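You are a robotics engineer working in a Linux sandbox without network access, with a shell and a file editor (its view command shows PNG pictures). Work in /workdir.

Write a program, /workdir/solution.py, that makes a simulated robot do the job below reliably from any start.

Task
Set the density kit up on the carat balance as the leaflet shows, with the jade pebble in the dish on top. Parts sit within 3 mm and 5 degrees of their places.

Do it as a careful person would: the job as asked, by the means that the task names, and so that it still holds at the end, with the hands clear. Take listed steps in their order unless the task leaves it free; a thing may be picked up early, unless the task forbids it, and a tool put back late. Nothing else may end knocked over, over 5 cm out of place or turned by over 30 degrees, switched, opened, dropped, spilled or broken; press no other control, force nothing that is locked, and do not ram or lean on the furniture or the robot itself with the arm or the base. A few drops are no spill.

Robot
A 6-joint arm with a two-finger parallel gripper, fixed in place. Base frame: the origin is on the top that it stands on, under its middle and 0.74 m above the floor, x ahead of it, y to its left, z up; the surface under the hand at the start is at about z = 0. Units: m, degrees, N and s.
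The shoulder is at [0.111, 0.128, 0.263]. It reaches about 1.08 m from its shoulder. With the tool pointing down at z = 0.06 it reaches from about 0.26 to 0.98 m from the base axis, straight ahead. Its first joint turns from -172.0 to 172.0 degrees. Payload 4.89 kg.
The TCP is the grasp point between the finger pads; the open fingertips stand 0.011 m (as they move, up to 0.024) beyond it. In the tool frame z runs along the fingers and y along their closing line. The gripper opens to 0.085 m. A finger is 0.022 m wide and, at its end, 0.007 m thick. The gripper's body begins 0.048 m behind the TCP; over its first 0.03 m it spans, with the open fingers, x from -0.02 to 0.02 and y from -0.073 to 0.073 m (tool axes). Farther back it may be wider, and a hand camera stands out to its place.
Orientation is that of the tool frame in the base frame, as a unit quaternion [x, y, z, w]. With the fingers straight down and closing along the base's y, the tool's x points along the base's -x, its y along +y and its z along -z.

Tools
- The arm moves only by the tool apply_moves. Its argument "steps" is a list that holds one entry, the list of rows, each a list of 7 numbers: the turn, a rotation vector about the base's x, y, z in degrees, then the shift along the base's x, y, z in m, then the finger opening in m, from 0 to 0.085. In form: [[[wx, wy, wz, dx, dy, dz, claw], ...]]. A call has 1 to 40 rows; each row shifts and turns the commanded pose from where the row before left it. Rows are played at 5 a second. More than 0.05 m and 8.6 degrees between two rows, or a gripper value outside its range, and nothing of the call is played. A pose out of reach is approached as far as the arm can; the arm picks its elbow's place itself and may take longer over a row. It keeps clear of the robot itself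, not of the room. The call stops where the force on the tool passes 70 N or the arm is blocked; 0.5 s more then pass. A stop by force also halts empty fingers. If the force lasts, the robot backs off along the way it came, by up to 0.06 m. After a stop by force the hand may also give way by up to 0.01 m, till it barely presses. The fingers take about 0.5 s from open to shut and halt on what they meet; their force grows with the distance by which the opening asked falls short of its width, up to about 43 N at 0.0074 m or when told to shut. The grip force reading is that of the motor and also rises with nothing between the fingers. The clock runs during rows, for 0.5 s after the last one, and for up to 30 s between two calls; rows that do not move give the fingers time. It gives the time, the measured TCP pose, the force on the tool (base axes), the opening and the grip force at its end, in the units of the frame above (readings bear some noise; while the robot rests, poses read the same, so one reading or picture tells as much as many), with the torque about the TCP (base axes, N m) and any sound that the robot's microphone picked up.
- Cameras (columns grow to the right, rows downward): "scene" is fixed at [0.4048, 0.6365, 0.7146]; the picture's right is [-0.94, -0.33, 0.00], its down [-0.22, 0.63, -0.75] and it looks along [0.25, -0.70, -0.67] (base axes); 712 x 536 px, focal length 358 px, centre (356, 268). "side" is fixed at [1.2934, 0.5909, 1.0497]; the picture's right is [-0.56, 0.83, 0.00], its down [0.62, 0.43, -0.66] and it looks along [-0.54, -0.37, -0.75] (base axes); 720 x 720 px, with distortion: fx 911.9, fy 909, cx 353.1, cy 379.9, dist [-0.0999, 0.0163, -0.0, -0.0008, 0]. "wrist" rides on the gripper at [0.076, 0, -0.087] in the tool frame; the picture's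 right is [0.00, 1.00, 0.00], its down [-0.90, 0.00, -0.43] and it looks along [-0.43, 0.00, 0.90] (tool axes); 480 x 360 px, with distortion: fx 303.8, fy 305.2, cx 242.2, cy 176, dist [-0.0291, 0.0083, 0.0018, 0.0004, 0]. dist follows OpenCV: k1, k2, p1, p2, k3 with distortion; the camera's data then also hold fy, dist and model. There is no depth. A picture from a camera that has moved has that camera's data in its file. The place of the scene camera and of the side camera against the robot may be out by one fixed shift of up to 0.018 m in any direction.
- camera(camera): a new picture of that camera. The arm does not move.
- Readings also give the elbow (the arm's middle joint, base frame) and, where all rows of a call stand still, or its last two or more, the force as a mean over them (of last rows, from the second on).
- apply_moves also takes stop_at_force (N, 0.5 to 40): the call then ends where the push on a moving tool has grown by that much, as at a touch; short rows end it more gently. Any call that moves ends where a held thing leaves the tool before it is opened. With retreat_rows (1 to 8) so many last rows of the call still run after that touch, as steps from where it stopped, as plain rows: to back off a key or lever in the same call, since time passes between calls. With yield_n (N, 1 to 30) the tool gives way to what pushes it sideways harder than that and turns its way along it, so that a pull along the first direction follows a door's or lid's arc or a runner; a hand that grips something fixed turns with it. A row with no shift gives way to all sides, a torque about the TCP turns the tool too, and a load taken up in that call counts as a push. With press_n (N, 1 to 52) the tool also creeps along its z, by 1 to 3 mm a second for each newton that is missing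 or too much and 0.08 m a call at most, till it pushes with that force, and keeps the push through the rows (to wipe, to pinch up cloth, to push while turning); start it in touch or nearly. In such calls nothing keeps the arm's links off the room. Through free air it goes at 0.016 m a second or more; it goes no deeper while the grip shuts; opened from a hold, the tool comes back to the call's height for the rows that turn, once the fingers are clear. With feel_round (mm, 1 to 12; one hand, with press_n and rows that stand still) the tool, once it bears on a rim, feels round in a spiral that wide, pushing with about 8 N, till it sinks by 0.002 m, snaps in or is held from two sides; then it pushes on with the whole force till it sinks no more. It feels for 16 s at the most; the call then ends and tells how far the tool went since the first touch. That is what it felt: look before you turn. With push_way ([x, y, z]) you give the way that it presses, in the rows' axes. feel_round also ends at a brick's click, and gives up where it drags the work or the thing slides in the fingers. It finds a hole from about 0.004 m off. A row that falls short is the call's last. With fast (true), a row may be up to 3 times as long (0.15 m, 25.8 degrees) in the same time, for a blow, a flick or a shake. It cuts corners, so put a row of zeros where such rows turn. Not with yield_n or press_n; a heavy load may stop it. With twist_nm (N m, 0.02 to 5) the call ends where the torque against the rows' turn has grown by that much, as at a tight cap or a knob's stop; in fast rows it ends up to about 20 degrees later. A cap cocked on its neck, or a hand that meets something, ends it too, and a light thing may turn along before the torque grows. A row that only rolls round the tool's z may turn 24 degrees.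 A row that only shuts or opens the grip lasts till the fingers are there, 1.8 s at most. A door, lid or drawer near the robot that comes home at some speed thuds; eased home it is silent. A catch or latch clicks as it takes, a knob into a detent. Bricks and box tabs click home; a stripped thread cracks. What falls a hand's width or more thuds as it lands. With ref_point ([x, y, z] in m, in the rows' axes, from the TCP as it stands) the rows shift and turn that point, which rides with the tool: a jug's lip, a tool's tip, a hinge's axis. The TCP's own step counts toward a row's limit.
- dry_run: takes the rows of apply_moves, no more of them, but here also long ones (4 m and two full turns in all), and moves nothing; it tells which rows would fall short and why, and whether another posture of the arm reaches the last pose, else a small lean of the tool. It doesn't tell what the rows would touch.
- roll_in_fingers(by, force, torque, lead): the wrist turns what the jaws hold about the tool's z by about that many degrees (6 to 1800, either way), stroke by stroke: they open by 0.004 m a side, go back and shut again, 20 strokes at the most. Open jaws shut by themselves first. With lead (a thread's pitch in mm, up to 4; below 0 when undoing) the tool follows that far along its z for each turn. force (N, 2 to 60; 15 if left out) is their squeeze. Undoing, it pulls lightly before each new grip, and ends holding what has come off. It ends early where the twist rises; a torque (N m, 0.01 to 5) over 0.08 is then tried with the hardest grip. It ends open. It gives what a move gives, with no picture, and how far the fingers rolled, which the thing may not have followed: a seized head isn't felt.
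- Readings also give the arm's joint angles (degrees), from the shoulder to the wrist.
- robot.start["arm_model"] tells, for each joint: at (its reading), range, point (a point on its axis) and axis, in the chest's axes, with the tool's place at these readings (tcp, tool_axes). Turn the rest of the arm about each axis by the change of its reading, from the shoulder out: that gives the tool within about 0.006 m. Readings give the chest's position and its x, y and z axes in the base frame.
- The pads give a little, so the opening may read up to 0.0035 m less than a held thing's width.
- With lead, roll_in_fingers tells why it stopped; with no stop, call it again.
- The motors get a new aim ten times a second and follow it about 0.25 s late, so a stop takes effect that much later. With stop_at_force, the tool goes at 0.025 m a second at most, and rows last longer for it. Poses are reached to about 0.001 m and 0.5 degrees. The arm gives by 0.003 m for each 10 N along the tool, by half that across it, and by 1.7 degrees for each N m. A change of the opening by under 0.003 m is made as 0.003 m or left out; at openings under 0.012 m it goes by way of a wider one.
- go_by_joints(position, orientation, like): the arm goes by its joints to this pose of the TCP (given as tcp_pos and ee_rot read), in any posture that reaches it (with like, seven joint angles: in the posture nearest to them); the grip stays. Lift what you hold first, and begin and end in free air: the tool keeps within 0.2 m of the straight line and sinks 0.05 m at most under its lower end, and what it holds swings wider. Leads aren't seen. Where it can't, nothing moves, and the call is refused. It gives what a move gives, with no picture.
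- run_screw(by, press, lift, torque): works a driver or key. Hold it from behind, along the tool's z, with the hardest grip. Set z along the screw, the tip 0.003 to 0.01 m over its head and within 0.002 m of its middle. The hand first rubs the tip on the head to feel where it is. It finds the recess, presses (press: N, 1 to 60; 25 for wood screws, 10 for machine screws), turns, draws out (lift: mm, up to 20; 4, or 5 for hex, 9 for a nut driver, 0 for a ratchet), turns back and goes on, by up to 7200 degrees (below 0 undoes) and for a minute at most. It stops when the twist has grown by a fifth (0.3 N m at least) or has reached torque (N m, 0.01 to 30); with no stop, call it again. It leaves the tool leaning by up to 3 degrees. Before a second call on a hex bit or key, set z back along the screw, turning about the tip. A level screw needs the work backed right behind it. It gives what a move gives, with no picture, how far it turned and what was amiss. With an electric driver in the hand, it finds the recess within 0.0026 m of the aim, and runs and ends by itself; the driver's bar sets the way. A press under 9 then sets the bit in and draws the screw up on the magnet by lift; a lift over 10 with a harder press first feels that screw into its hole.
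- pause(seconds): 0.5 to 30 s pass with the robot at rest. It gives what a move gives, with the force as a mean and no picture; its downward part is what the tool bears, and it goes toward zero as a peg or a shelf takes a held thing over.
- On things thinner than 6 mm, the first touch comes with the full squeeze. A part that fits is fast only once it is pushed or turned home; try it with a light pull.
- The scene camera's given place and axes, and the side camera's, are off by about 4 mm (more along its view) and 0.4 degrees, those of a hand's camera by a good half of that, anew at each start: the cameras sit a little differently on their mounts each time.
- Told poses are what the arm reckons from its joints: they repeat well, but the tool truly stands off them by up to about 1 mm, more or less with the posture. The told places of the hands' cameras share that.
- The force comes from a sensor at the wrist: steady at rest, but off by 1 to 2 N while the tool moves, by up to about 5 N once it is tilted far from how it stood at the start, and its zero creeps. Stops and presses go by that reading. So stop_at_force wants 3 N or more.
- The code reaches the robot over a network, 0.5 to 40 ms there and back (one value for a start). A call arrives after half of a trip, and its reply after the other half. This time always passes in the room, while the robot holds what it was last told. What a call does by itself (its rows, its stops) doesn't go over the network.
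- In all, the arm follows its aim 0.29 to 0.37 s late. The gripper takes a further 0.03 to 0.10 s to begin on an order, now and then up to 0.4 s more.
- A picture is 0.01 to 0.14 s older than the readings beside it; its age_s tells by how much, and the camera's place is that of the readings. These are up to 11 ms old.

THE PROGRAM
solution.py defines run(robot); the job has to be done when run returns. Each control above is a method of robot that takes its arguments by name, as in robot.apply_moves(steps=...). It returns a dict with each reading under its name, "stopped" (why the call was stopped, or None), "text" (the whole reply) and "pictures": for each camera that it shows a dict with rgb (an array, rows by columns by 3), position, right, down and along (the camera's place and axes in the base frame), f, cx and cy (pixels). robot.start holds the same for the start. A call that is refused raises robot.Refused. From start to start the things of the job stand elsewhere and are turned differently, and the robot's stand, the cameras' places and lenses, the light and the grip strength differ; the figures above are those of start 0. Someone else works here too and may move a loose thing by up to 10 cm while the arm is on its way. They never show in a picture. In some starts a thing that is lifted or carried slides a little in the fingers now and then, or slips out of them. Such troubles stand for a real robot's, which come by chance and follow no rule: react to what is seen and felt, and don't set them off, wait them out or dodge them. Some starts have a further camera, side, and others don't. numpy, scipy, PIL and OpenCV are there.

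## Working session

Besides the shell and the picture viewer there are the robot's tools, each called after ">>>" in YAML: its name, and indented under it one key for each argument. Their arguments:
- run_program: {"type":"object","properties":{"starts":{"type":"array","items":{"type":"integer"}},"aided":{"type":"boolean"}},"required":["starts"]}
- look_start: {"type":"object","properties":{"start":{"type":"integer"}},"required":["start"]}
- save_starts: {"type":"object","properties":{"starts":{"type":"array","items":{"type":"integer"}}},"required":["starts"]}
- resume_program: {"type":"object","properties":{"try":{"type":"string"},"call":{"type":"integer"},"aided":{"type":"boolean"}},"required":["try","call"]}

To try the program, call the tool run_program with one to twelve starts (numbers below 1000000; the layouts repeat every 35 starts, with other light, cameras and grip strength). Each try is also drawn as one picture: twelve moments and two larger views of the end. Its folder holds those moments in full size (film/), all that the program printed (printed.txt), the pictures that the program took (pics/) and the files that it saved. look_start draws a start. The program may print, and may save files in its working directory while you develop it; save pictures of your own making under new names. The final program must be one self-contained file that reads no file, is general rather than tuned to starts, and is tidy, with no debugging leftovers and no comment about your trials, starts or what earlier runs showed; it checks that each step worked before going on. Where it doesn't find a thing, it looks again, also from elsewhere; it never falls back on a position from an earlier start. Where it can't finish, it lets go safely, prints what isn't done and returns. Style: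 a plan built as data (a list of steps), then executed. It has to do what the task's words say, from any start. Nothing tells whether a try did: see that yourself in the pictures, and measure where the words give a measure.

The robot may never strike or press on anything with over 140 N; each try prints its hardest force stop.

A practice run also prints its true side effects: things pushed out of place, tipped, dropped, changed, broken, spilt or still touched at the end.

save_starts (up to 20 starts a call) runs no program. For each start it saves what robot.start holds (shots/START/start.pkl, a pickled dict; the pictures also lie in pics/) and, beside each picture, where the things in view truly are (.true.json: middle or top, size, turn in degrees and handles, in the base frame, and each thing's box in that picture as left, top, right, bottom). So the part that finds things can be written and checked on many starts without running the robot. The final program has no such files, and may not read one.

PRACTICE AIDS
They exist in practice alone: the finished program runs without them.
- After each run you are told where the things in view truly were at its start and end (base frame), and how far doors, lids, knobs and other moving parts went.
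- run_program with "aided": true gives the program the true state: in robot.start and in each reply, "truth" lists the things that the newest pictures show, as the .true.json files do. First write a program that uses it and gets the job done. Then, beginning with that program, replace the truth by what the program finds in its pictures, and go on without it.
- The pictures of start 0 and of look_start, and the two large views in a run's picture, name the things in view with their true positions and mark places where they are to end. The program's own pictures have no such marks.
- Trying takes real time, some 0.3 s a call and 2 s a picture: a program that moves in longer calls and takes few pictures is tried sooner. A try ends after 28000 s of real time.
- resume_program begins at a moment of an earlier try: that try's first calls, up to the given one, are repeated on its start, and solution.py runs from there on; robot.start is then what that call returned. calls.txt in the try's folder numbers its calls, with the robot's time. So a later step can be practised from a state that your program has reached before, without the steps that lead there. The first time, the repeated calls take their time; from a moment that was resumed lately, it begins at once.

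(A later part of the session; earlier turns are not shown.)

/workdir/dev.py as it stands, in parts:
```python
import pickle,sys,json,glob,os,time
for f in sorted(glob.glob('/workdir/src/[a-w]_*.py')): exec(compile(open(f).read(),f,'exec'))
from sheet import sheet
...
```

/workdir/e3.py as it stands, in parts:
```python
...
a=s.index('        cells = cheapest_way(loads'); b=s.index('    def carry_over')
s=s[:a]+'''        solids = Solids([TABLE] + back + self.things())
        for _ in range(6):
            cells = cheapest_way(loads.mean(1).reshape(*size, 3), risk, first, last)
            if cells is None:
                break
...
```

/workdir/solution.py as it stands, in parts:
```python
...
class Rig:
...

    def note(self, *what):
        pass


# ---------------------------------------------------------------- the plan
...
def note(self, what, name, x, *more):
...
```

>>> run_program:
  starts: [243,244]

```text
start 243: the simulator could not run this start; take another

start 244: the program ran to its end; ended at 886 s after 505 calls; force stops 0; side effects: none; picture: runs/035_start244/film.png
truly, at the start (base frame, m): weighing frame middle [-0.007, -0.798, 0.072], turned 93.0 degrees; beaker bridge middle [0.229, -0.858, 0.018], turned -148.0 degrees; density cup middle [0.089, -0.841, 0.035], turned -24.0 degrees; basket hanger middle [0.178, -0.301, 0.053], turned -64.0 degrees; weighing dish middle [0.196, -0.404, 0.011], turned 85.0 degrees; jade pebble middle [0.167, -0.265, 0.008], turned 148.0 degrees; carat balance middle [0.117, -0.6, 0.04], turned 90.0 degrees; hanger rest middle [0.055, -0.38, 0.056], turned 90.0 degrees
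truly, at the end (base frame, m): weighing frame middle [0.085, -0.6, 0.138], turned 90.0 degrees; beaker bridge middle [0.085, -0.6, 0.08], turned 91.0 degrees; density cup middle [0.085, -0.6, 0.128], turned -34.0 degrees; basket hanger middle [0.086, -0.599, 0.162], turned -90.0 degrees; weighing dish middle [0.085, -0.599, 0.218], turned 75.0 degrees; jade pebble middle [0.084, -0.599, 0.228], turned 164.0 degrees; carat balance middle [0.118, -0.6, 0.04], turned 90.0 degrees; hanger rest middle [0.055, -0.38, 0.056], turned 90.0 degrees; leaflet middle [-0.18, -0.529, 0.133], turned 92.0 degrees
[26|68] event bridge shove [ 0.03 -0.   -0.  ]
[45|127] event cup shove [ 0.03 -0.   -0.  ]
the arm stopped on its way (stopped in row 9: the held thing left the tool; the commanded pose is now the measured one); trying again
[55|163] event cup slipped [ 0.128 -0.742  0.06 ]
[65|189] event cup felt open=True 0.0006
[89|265] event dish shove [ 0.008  0.029 -0.   ]
[108|321] event pebble shove [ 0.078  0.045 -0.   ]
The density kit is set up, with the pebble in the dish.
```

```bash
cd /workdir && grep -A7 "shove" runs/035_start244/notes.txt | cut -c1-150
```

```text
[26|68] event bridge shove [ 0.03 -0.   -0.  ]
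[27|71] hover bridge s0.79 n0.2 c0.8 d[0.  0.1 0. ] r[0.  0.  0.1]
[31|86] seek bridge s0.65 n2.8 c0.9 [ 232.3 -884.5    0.2] y29.0 t0.0
[33|90] locate bridge s0.64 n1.4 c0.9 d[-0.8  0.1  0.9] r[ 0.   0.  -0.1]
[33|90] chosen bridge at [ 0. 35. 35.] w0.0576 o0.084 lean 0 cost 0.0 
[34|93] hover bridge s0.72 n0.6 c0.9 d[-0.3 -0.3  0. ] r[-0.   0.   0.1]
[35|95] hover bridge s0.71 n0.6 c0.9 d[-0.4 -0.2  0. ] r[-0.  -0.   0.3]
[35|100] gripped bridge w0.058 claw0.0496 f23.2 F[0.2, 0.4, 0.3]
--
[45|127] event cup shove [ 0.03 -0.   -0.  ]
[46|130] hover cup s0.77 n1.1 c1.0 d[-0.2  0.1 -0. ] r[-0.  -0.  -0.1]
[50|146] seek cup s0.76 n4.6 c1.0 [  92.7 -865.5    0.6] y-89.2 t0.1
[52|150] locate cup s0.71 n2.2 c1.0 d[-0.1  0.4  0.4] r[ 0.  -0.   0.6]
[52|150] chosen cup at [ 0. -0. 65.] w0.051 o0.077 lean 0 cost 0.0 
[53|153] hover cup s0.78 n1.1 c1.0 d[0.2 0.1 0. ] r[ 0. -0.  0.]
[54|155] hover cup s0.79 n1.1 c1.0 d[-0. -0.  0.] r[-0. -0.  0.]
[54|159] gripped cup w0.0511 claw0.0480 f17.9 F[0.5, 0.3, 2.9]
--
[89|265] event dish shove [ 0.008  0.029 -0.   ]
[90|268] hover dish s0.86 n0.6 c1.0 d[-0.1  0.1  0. ] r[-0.  -0.   0.1]
[94|284] seek dish s0.70 n2.5 c1.0 [ 223.2 -409.8    0.5] y-89.4 t0.1
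[96|288] locate dish s0.86 n1.2 c1.0 d[-0.3 -0.1  0.3] r[-0.  -0.   0.1]
[96|288] chosen dish at [ 0.  0. 30.] w0.0458 o0.072 lean 0 cost 0.0 
[97|291] hover dish s0.87 n0.6 c1.0 d[-0. -0.  0.] r[-0. -0. -0.]
[98|293] hover dish s0.81 n0.6 c1.0 d[-0.3  0.1  0. ] r[-0. -0. -0.]
[98|296] gripped dish w0.046 claw0.0378 f23.4 F[0.3, 0.5, 0.0]
--
[108|321] event pebble shove [ 0.078  0.045 -0.   ]
[109|324] hover pebble s0.00 n0.0 c1.0 d[0. 0. 0.] r[0. 0. 0.]
[113|340] seek pebble s1.00 n2.0 c1.0 [ 221.3 -328.7    0.6] y-175.7 t0.0
[115|344] locate pebble s1.00 n1.0 c1.0 d[-0.6 -0.3  0. ] r[0.  0.  0.9]
[115|344] chosen pebble at [ 0.  0. 28.] w0.024 o0.050 lean 0 cost 0.0 
[116|347] hover pebble s1.00 n0.5 c1.0 d[0.2 0.4 0. ] r[ 0.   0.  -4.7]
[117|349] hover pebble s1.00 n0.5 c1.0 d[0.1 0.2 0. ] r[ 0.   0.  -4.9]
[117|354] gripped pebble w0.022 claw0.0120 f20.8 F[0.6, 0.8, 0.2]
```

View /workdir/runs/035_start244/film.png

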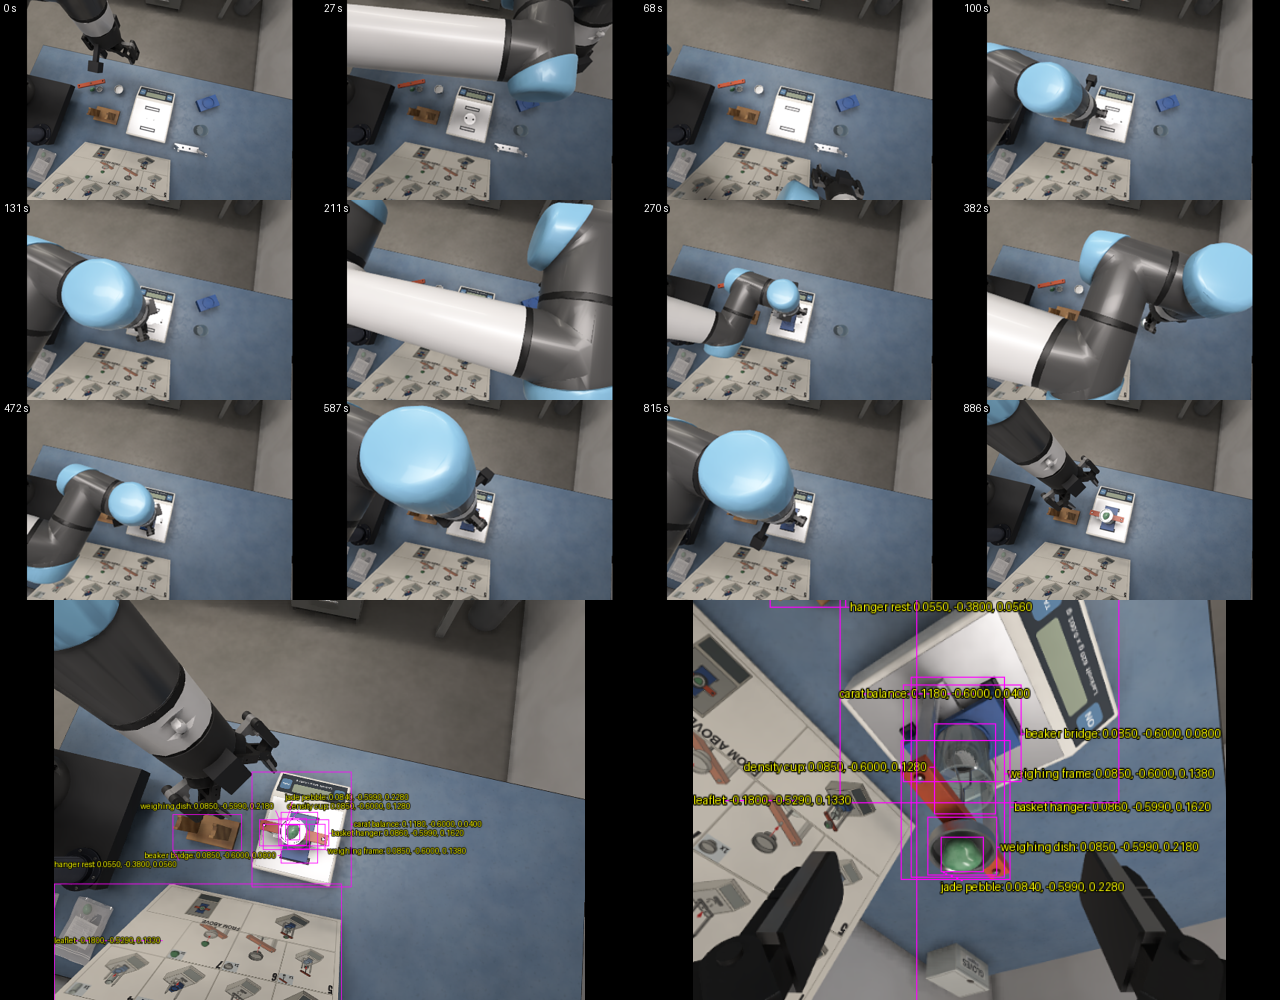

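```bash
cd /workdir && cat > final.py <<'EOF'
"""builds the clean solution.py from src/"""
import glob,re,sys
s=''.join(open(f).read() for f in sorted(glob.glob('/workdir/src/[a-w]_*.py')))
s=s.replace("\n    def note(self, *what):\n        pass\n","")
s=''.join(l for l in s.splitlines(True) if not re.match(r'\s*(self|job)\.note\(',l))
assert 'note' not in s
open(sys.argv[1] if sys.argv[1:] else '/workdir/solution.py','w').write(s)
EOF
python final.py /tmp/clean.py && wc /tmp/clean.py && awk 'length>120{print FILENAME":"FNR": "length}' src/[a-w]_*.py | wc -l && python - <<'EOF'
import ast,re,collections
s=open('/tmp/clean.py').read(); t=ast.parse(s)
words=collections.Counter(re.findall(r'[A-Za-z_]\w*',s))
names=set()
for n in ast.walk(t):
    if isinstance(n,(ast.FunctionDef,ast.ClassDef)): names.add(n.name)
    if isinstance(n,ast.Name) and isinstance(n.ctx,ast.Store): names.add(n.id)
    if isinstance(n,ast.Attribute) and isinstance(n.ctx,ast.Store): names.add(n.attr)
    if isinstance(n,ast.arg): names.add(n.arg)
print('once:',[n for n in names if words[n]<2])
# unused locals / args per function
for f in ast.walk(t):
    if isinstance(f,ast.FunctionDef):
        st={n.id for n in ast.walk(f) if isinstance(n,ast.Name) and isinstance(n.ctx,ast.Store)}|{a.arg for a in f.args.args}
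        ld={n.id for n in ast.walk(f) if isinstance(n,ast.Name) and isinstance(n.ctx,ast.Load)}
        u=st-ld-{'_','self'}
        if u: print(f.name,u)
attrs_s={n.attr for n in ast.walk(t) if isinstance(n,ast.Attribute) and isinstance(n.ctx,ast.Store)}
attrs_l={n.attr for n in ast.walk(t) if isinstance(n,ast.Attribute) and isinstance(n.ctx,ast.Load)}
print('attrs',attrs_s-attrs_l)
EOF
grep -n "" /tmp/clean.py | awk -F: '{n=$1; sub(/^[0-9]+:/,""); if (length>120) print n": "$0}'
```

```text
  2214  14599 115908 /tmp/clean.py
72
once: ['MOUNT']
_peaks {'into'}
attrs {'shell'}
293:              loop([(-0.091, 0.09, 0.058), (-0.091, -0.089, 0.058), (0.091, -0.089, 0.058), (0.091, 0.09, 0.058)], 0.02)[:27]]
296:         edges += [oblong(span(a), span(b, y), z) for a, b in ((0.0339, 0.008), (0.0296, 0.0035)) for z in (PLATE_TOP, 0.068)]
313:         edges += [uprights(x, y, (0.01, POST_TOP), 0.005), oblong(x, y, POST_TOP, 0.002), ring(s * 0.016, 0, 0.01, 0.0043, 16)]
327:         edges += [uprights(x, leg, (0, 0.0223)), oblong(x, leg, 0), stroke((s * x[1], -0.044, 0.0223), (s * x[1], 0.044, 0.0223))]
329:     feet = [oblong(x, (s * 0.0443, s * 0.0497), 0, 0.006) for s in SIDES] + [uprights(x, span(0.047), (0, 0.024), 0.006)]
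331:     return Shape(solids + [rod(0, 0, (DECK_TOP, 0.036), 0.029)], edges, marks, opaque=solids + wall((0.0264, 0.0286), (0.029, 0.034)),
332:                  colour=(-0.085, 0.15), skin=skin, undersides=feet, topples=[(180, 0, 0), (90, 0, 0), (0, 90, 0)], tips=[(0, 35, 0)])
346:     opaque = [box(x, y, (BAR_UNDER + 0.0003, BAR_TOP)), rod(0, 0, (BAR_TOP, 0.106), 0.003), rod(0, 0, (0.0003, 0.0083), 0.0153)]
349:     edges = [oblong(x, y, BAR_UNDER + 0.0003), oblong(x, y, BAR_TOP - 0.0002), uprights(x, y, (BAR_UNDER, BAR_TOP), 0.002),
359:                  skin=[(a * s, 0, 0.093) for a in (0.015, 0.03, 0.043) for s in SIDES], topples=[(94.5, 0, 0), (0, 62, 0)])
379:     return Shape([rod(0, 0, (0, 0.017), 0.012)], outline, outline, period=0, colour=(-0.12, -0.095), skin=[(0, 0, 0.009)])
385:     edges = [oblong(x, y, 0.012, 0.005)] + [uprights(span(0.0046, s * 0.04), span(0.0156), (0.012, 0.11), 0.012) for s in SIDES]
386:     return Shape(solids, edges, edges, colour=(0.1, -0.1), skin=[(a, b, 0.008) for a in (-0.05, 0, 0.05) for b in span(0.025)])
394:     solids = [card, box(span(0.2105), (-0.03, -0.0005), (0.02, 0.303), lean), box(span(0.2105), (-0.195, -0.06), (0, 0.1))]
474:         """For a stack of tool poses: joint angles, whether each is in range, and balls along the links and the shoulder.
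503:         fine &= (least_gap(balls_at(Ts, OPEN_HAND), balls[:, :10]) > 0.03) & (least_gap(balls[:, 13:17], shoulder) > 0.015)
735:         shifts = np.array([s for s in itertools.product(np.arange(-reach, reach + 1), repeat=2) if np.hypot(*s) <= reach])
819:         if not view.shows(pixel, local, border=12)[0] or (others is not None and others.hide(view.eye, middle[None])[0]):
824:                     if 0.25 < cv2.contourArea(c) / (PI * radius ** 2) < 2 and np.linalg.norm(c.mean((0, 1)) - pixel) < 2 * radius]
856:             grain = np.dstack([xx - yy, 2 * xy]) / (xx + yy + 0.012 ** 2)[..., None] * view.unexplained(known)[..., None]
875:                     total[k] -= (c * (a[i] * a[j] - b[i] * b[j]) + s * (a[i] * b[j] + b[i] * a[j])) * (1 if i == j else 2)
921:         """The likeliest poses of the shape, lying in one of these ways, that rest on the table or on the solids to avoid."""
923:         return list(itertools.islice((T for _, T in peaks if avoid is None or abs(overlap(shape, T, avoid)) < 0.02), count))
962:     rough = sorted((measure(name, T, views, slack, others, reaches=(8, 4, 2)) for T in starts), key=lambda found: -found.merit)
974:              for spin in np.linspace(0, shape.period, 1 + int(shape.period * np.sin(tilt) / (16 * DEG)), endpoint=False)]
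975:     return [shape.laid(T) for T in leans] + [shifted(lie, UP * h) for lie in shape.lies for h in np.arange(0.014, 0.22, 0.007)]
994:                 starts = [patch @ pose((x, 0, 0), (roll, 0, 0)) @ pose(-shape.skin.mean(0)) for roll in rolls for x in shifts]
1009:     for batch in itertools.chain(itertools.chain.from_iterable(stages), odd_fits(name, sweeps[0], others, avoid) if thorough else ()):
1038:     """Poses at which the far views may show the balance, with a score, the best first. The robot stands on its table."""
1042:         peaks = [T for sector in np.arange(0, 360, 2.5).reshape(18, -1) for T in sweep.best(shape, 100, yaws=sector * DEG)]
1091:         return [solid for name, T in self.places.items() if name not in without for solid in placed(getattr(SHAPES[name], kind), T)]
1113:         return [[*rotvec(B[:3, :3] @ A[:3, :3].T) / DEG, *(B[:3, 3] - A[:3, 3]), self.claw] for A, B in zip(chain, chain[1:])]
1224:         for yaw, pitch, far in itertools.product(np.arange(12) * 30 * DEG, (0, 15 * DEG, -15 * DEG), (1, 1.25, 1.45, 1.7)):
1230:         merit = np.array([-3 * blockers.hide(eye, points).mean() - 1.5 * (far - 1) - 0.5 * abs(pitch) - 2 * self.balks(T)
1235:             unlike = [np.linalg.norm(unit(eyes - target) - unit(view.eye - target), axis=1) for view in (*taken, *views)]
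1293:          [Site((x, 0, 0.093), PI / 2, 0.018, 0.009, 20 * abs(x)) for x in (0, -0.02, 0.02, -0.036, 0.036, -0.052, 0.052)]
1340:         tool = flat(*carry(T, site.point), heading) @ pose(turn=(np.arcsin(closing[2]), 0, 0)) @ tool_pose((0, 0, 0), 0, pitch)
1356:     """How far the part at T is from this seat, sideways, in height and in angle; turns that leave it alike don't count."""
1385:         """Spots the balance in the fixed cameras, if need be with the arm out of their way. Returns hand-camera views of it."""
1407:         guesses = [guess for sector in np.arange(-45, 315, 1.5).reshape(4, -1) for guess in sweep.best(shape, 2, yaws=sector * DEG)]
1420:         spots = sorted((carry(self.bench, (u, depth, 0.03)) for u in spots), key=lambda p: np.linalg.norm(p - self.tool[:3, 3]))
1435:         self.unseen = [box(span(2), (-0.41, -0.05), (0, 0.27), self.bench), box(span(2), (-0.05, 0.3), (0, 0.16), self.bench)]
1437:         self.places[BALANCE] = fit(SHAPES[BALANCE], self.bench, views, reaches=(4, 3, 2, 1.5, 1.5), mount=self.mount).pose
1479:             found = best_of([found, grope(name, around(T, span(0.006), span(0.006), (-0.005, 0.002, 0.009)), views, LOOSE, others)])
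1488:         """Takes pictures round the thing's last place, then all over the table, and gives sweeps of the table and the balance."""
1496:             yield Sweep(views, shifted(self.bench, centre - self.bench[:3, 3]), span(0.26), span(0.26), 0.004), top(views)
1504:         """Looks for a thing that isn't where it was, and checks what may be it from close by. False if it isn't found."""
1509:                 if found.merit > DOUBTFUL and len(tried) < 2 * count and all(misfit(name, found.pose, T)[0] > 0.008 for T in tried):
1518:         """Measures a part that isn't seated from close by, and finds the things again that have gone from their places."""
1543:         found = measure(name, self.places[name], views, SEATED, self.blockers([name]), reaches=(10, 6, 4, 3, 3, 2, 2, 1.5, 1.5))
1577:     """What the tool's lean speaks against this grip on a part at T; inf if it is too much or the table is in the way."""
1593:     """How a part is turned on its target: a round one till the jaws close along x, the pebble till the tool is upright."""
1618:         near = np.vstack([moved_balls(SHAPES[other].balls, P) for other, P in self.places.items() if other not in (name, LEAFLET)])
1623:         """What speaks against this grip on the part at T, on the way in and straight up with it; inf if it can't be had."""
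1626:         poses = np.array(way + line(tool, shifted(tool, rise), 0.015) + line(way[-1], shifted(backed(tool), 0.5 * rise), 0.015))
1628:         if not fine[poses[:, 2, 3] < max(way[-1][2, 3], tool[2, 3] + 0.05) + MM].all() or heights(links[0], np.eye(4))[0] < 0.015:
1643:             ends = [(cost, target @ twist) for target in targets if np.isfinite(cost := lean_cost(grip, target @ twist))]
1670:         """Spots clear of the rest, in easy reach and near this point: for each the poses of a part that lies as given."""
1680:             if room[index] > max(need, 0.06) and len(spots) < 5 and all(np.linalg.norm(grid[index] - s) > 0.08 for s in spots):
1712:         for T in sorted(poses, key=lambda T: 5 * T[2, 2] + 0.1 * abs(self.arm.solve(T[None])[0][0, 5] - roll) + self.balks(T)):
1724:             gaps = solids.gaps(np.array([body + np.r_[share * push + 0.002 * UP, 0] for share in np.linspace(0, 1, 10)]))
1785:             for near in itertools.product(*(range(max(at - 1, 0), min(at + 2, size)) for at, size in zip(cell, risk.shape))):
1815:         """A grid round the way from A to B: its size, the cells of A and B, and a function that gives the cells' tool poses."""
1834:         relief = Relief(np.vstack([grown(moved_balls(SHAPES[name].balls, T), 0 if name in (BALANCE, *self.seated) else 0.013)
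1960:             slid = grope(name, around(self.anchor, slides, (0,), slides + 0.002, np.arange(-12, 13, 6) * DEG), [near], SLID, others)
1999:             self.settle(shifted(aim, next_nudge(misses) + UP * clear) @ inverse(self.in_hand), carry(self.in_hand, joint))
2080:         """The fingers don't fit into the dish. One of them passes just above its rim and pushes the pebble to the middle.
2141:                 self.play(timed(line(self.tool, shifted(self.tool, -UP * heights(self.balls(), self.tool)[0])), NEAR), stop_at_force=4)
2175:         while troubled or len(self.seated) < len(plan) or (np.linalg.norm(self.pebble_offset()) > 0.0018 and pushes < 7):
```

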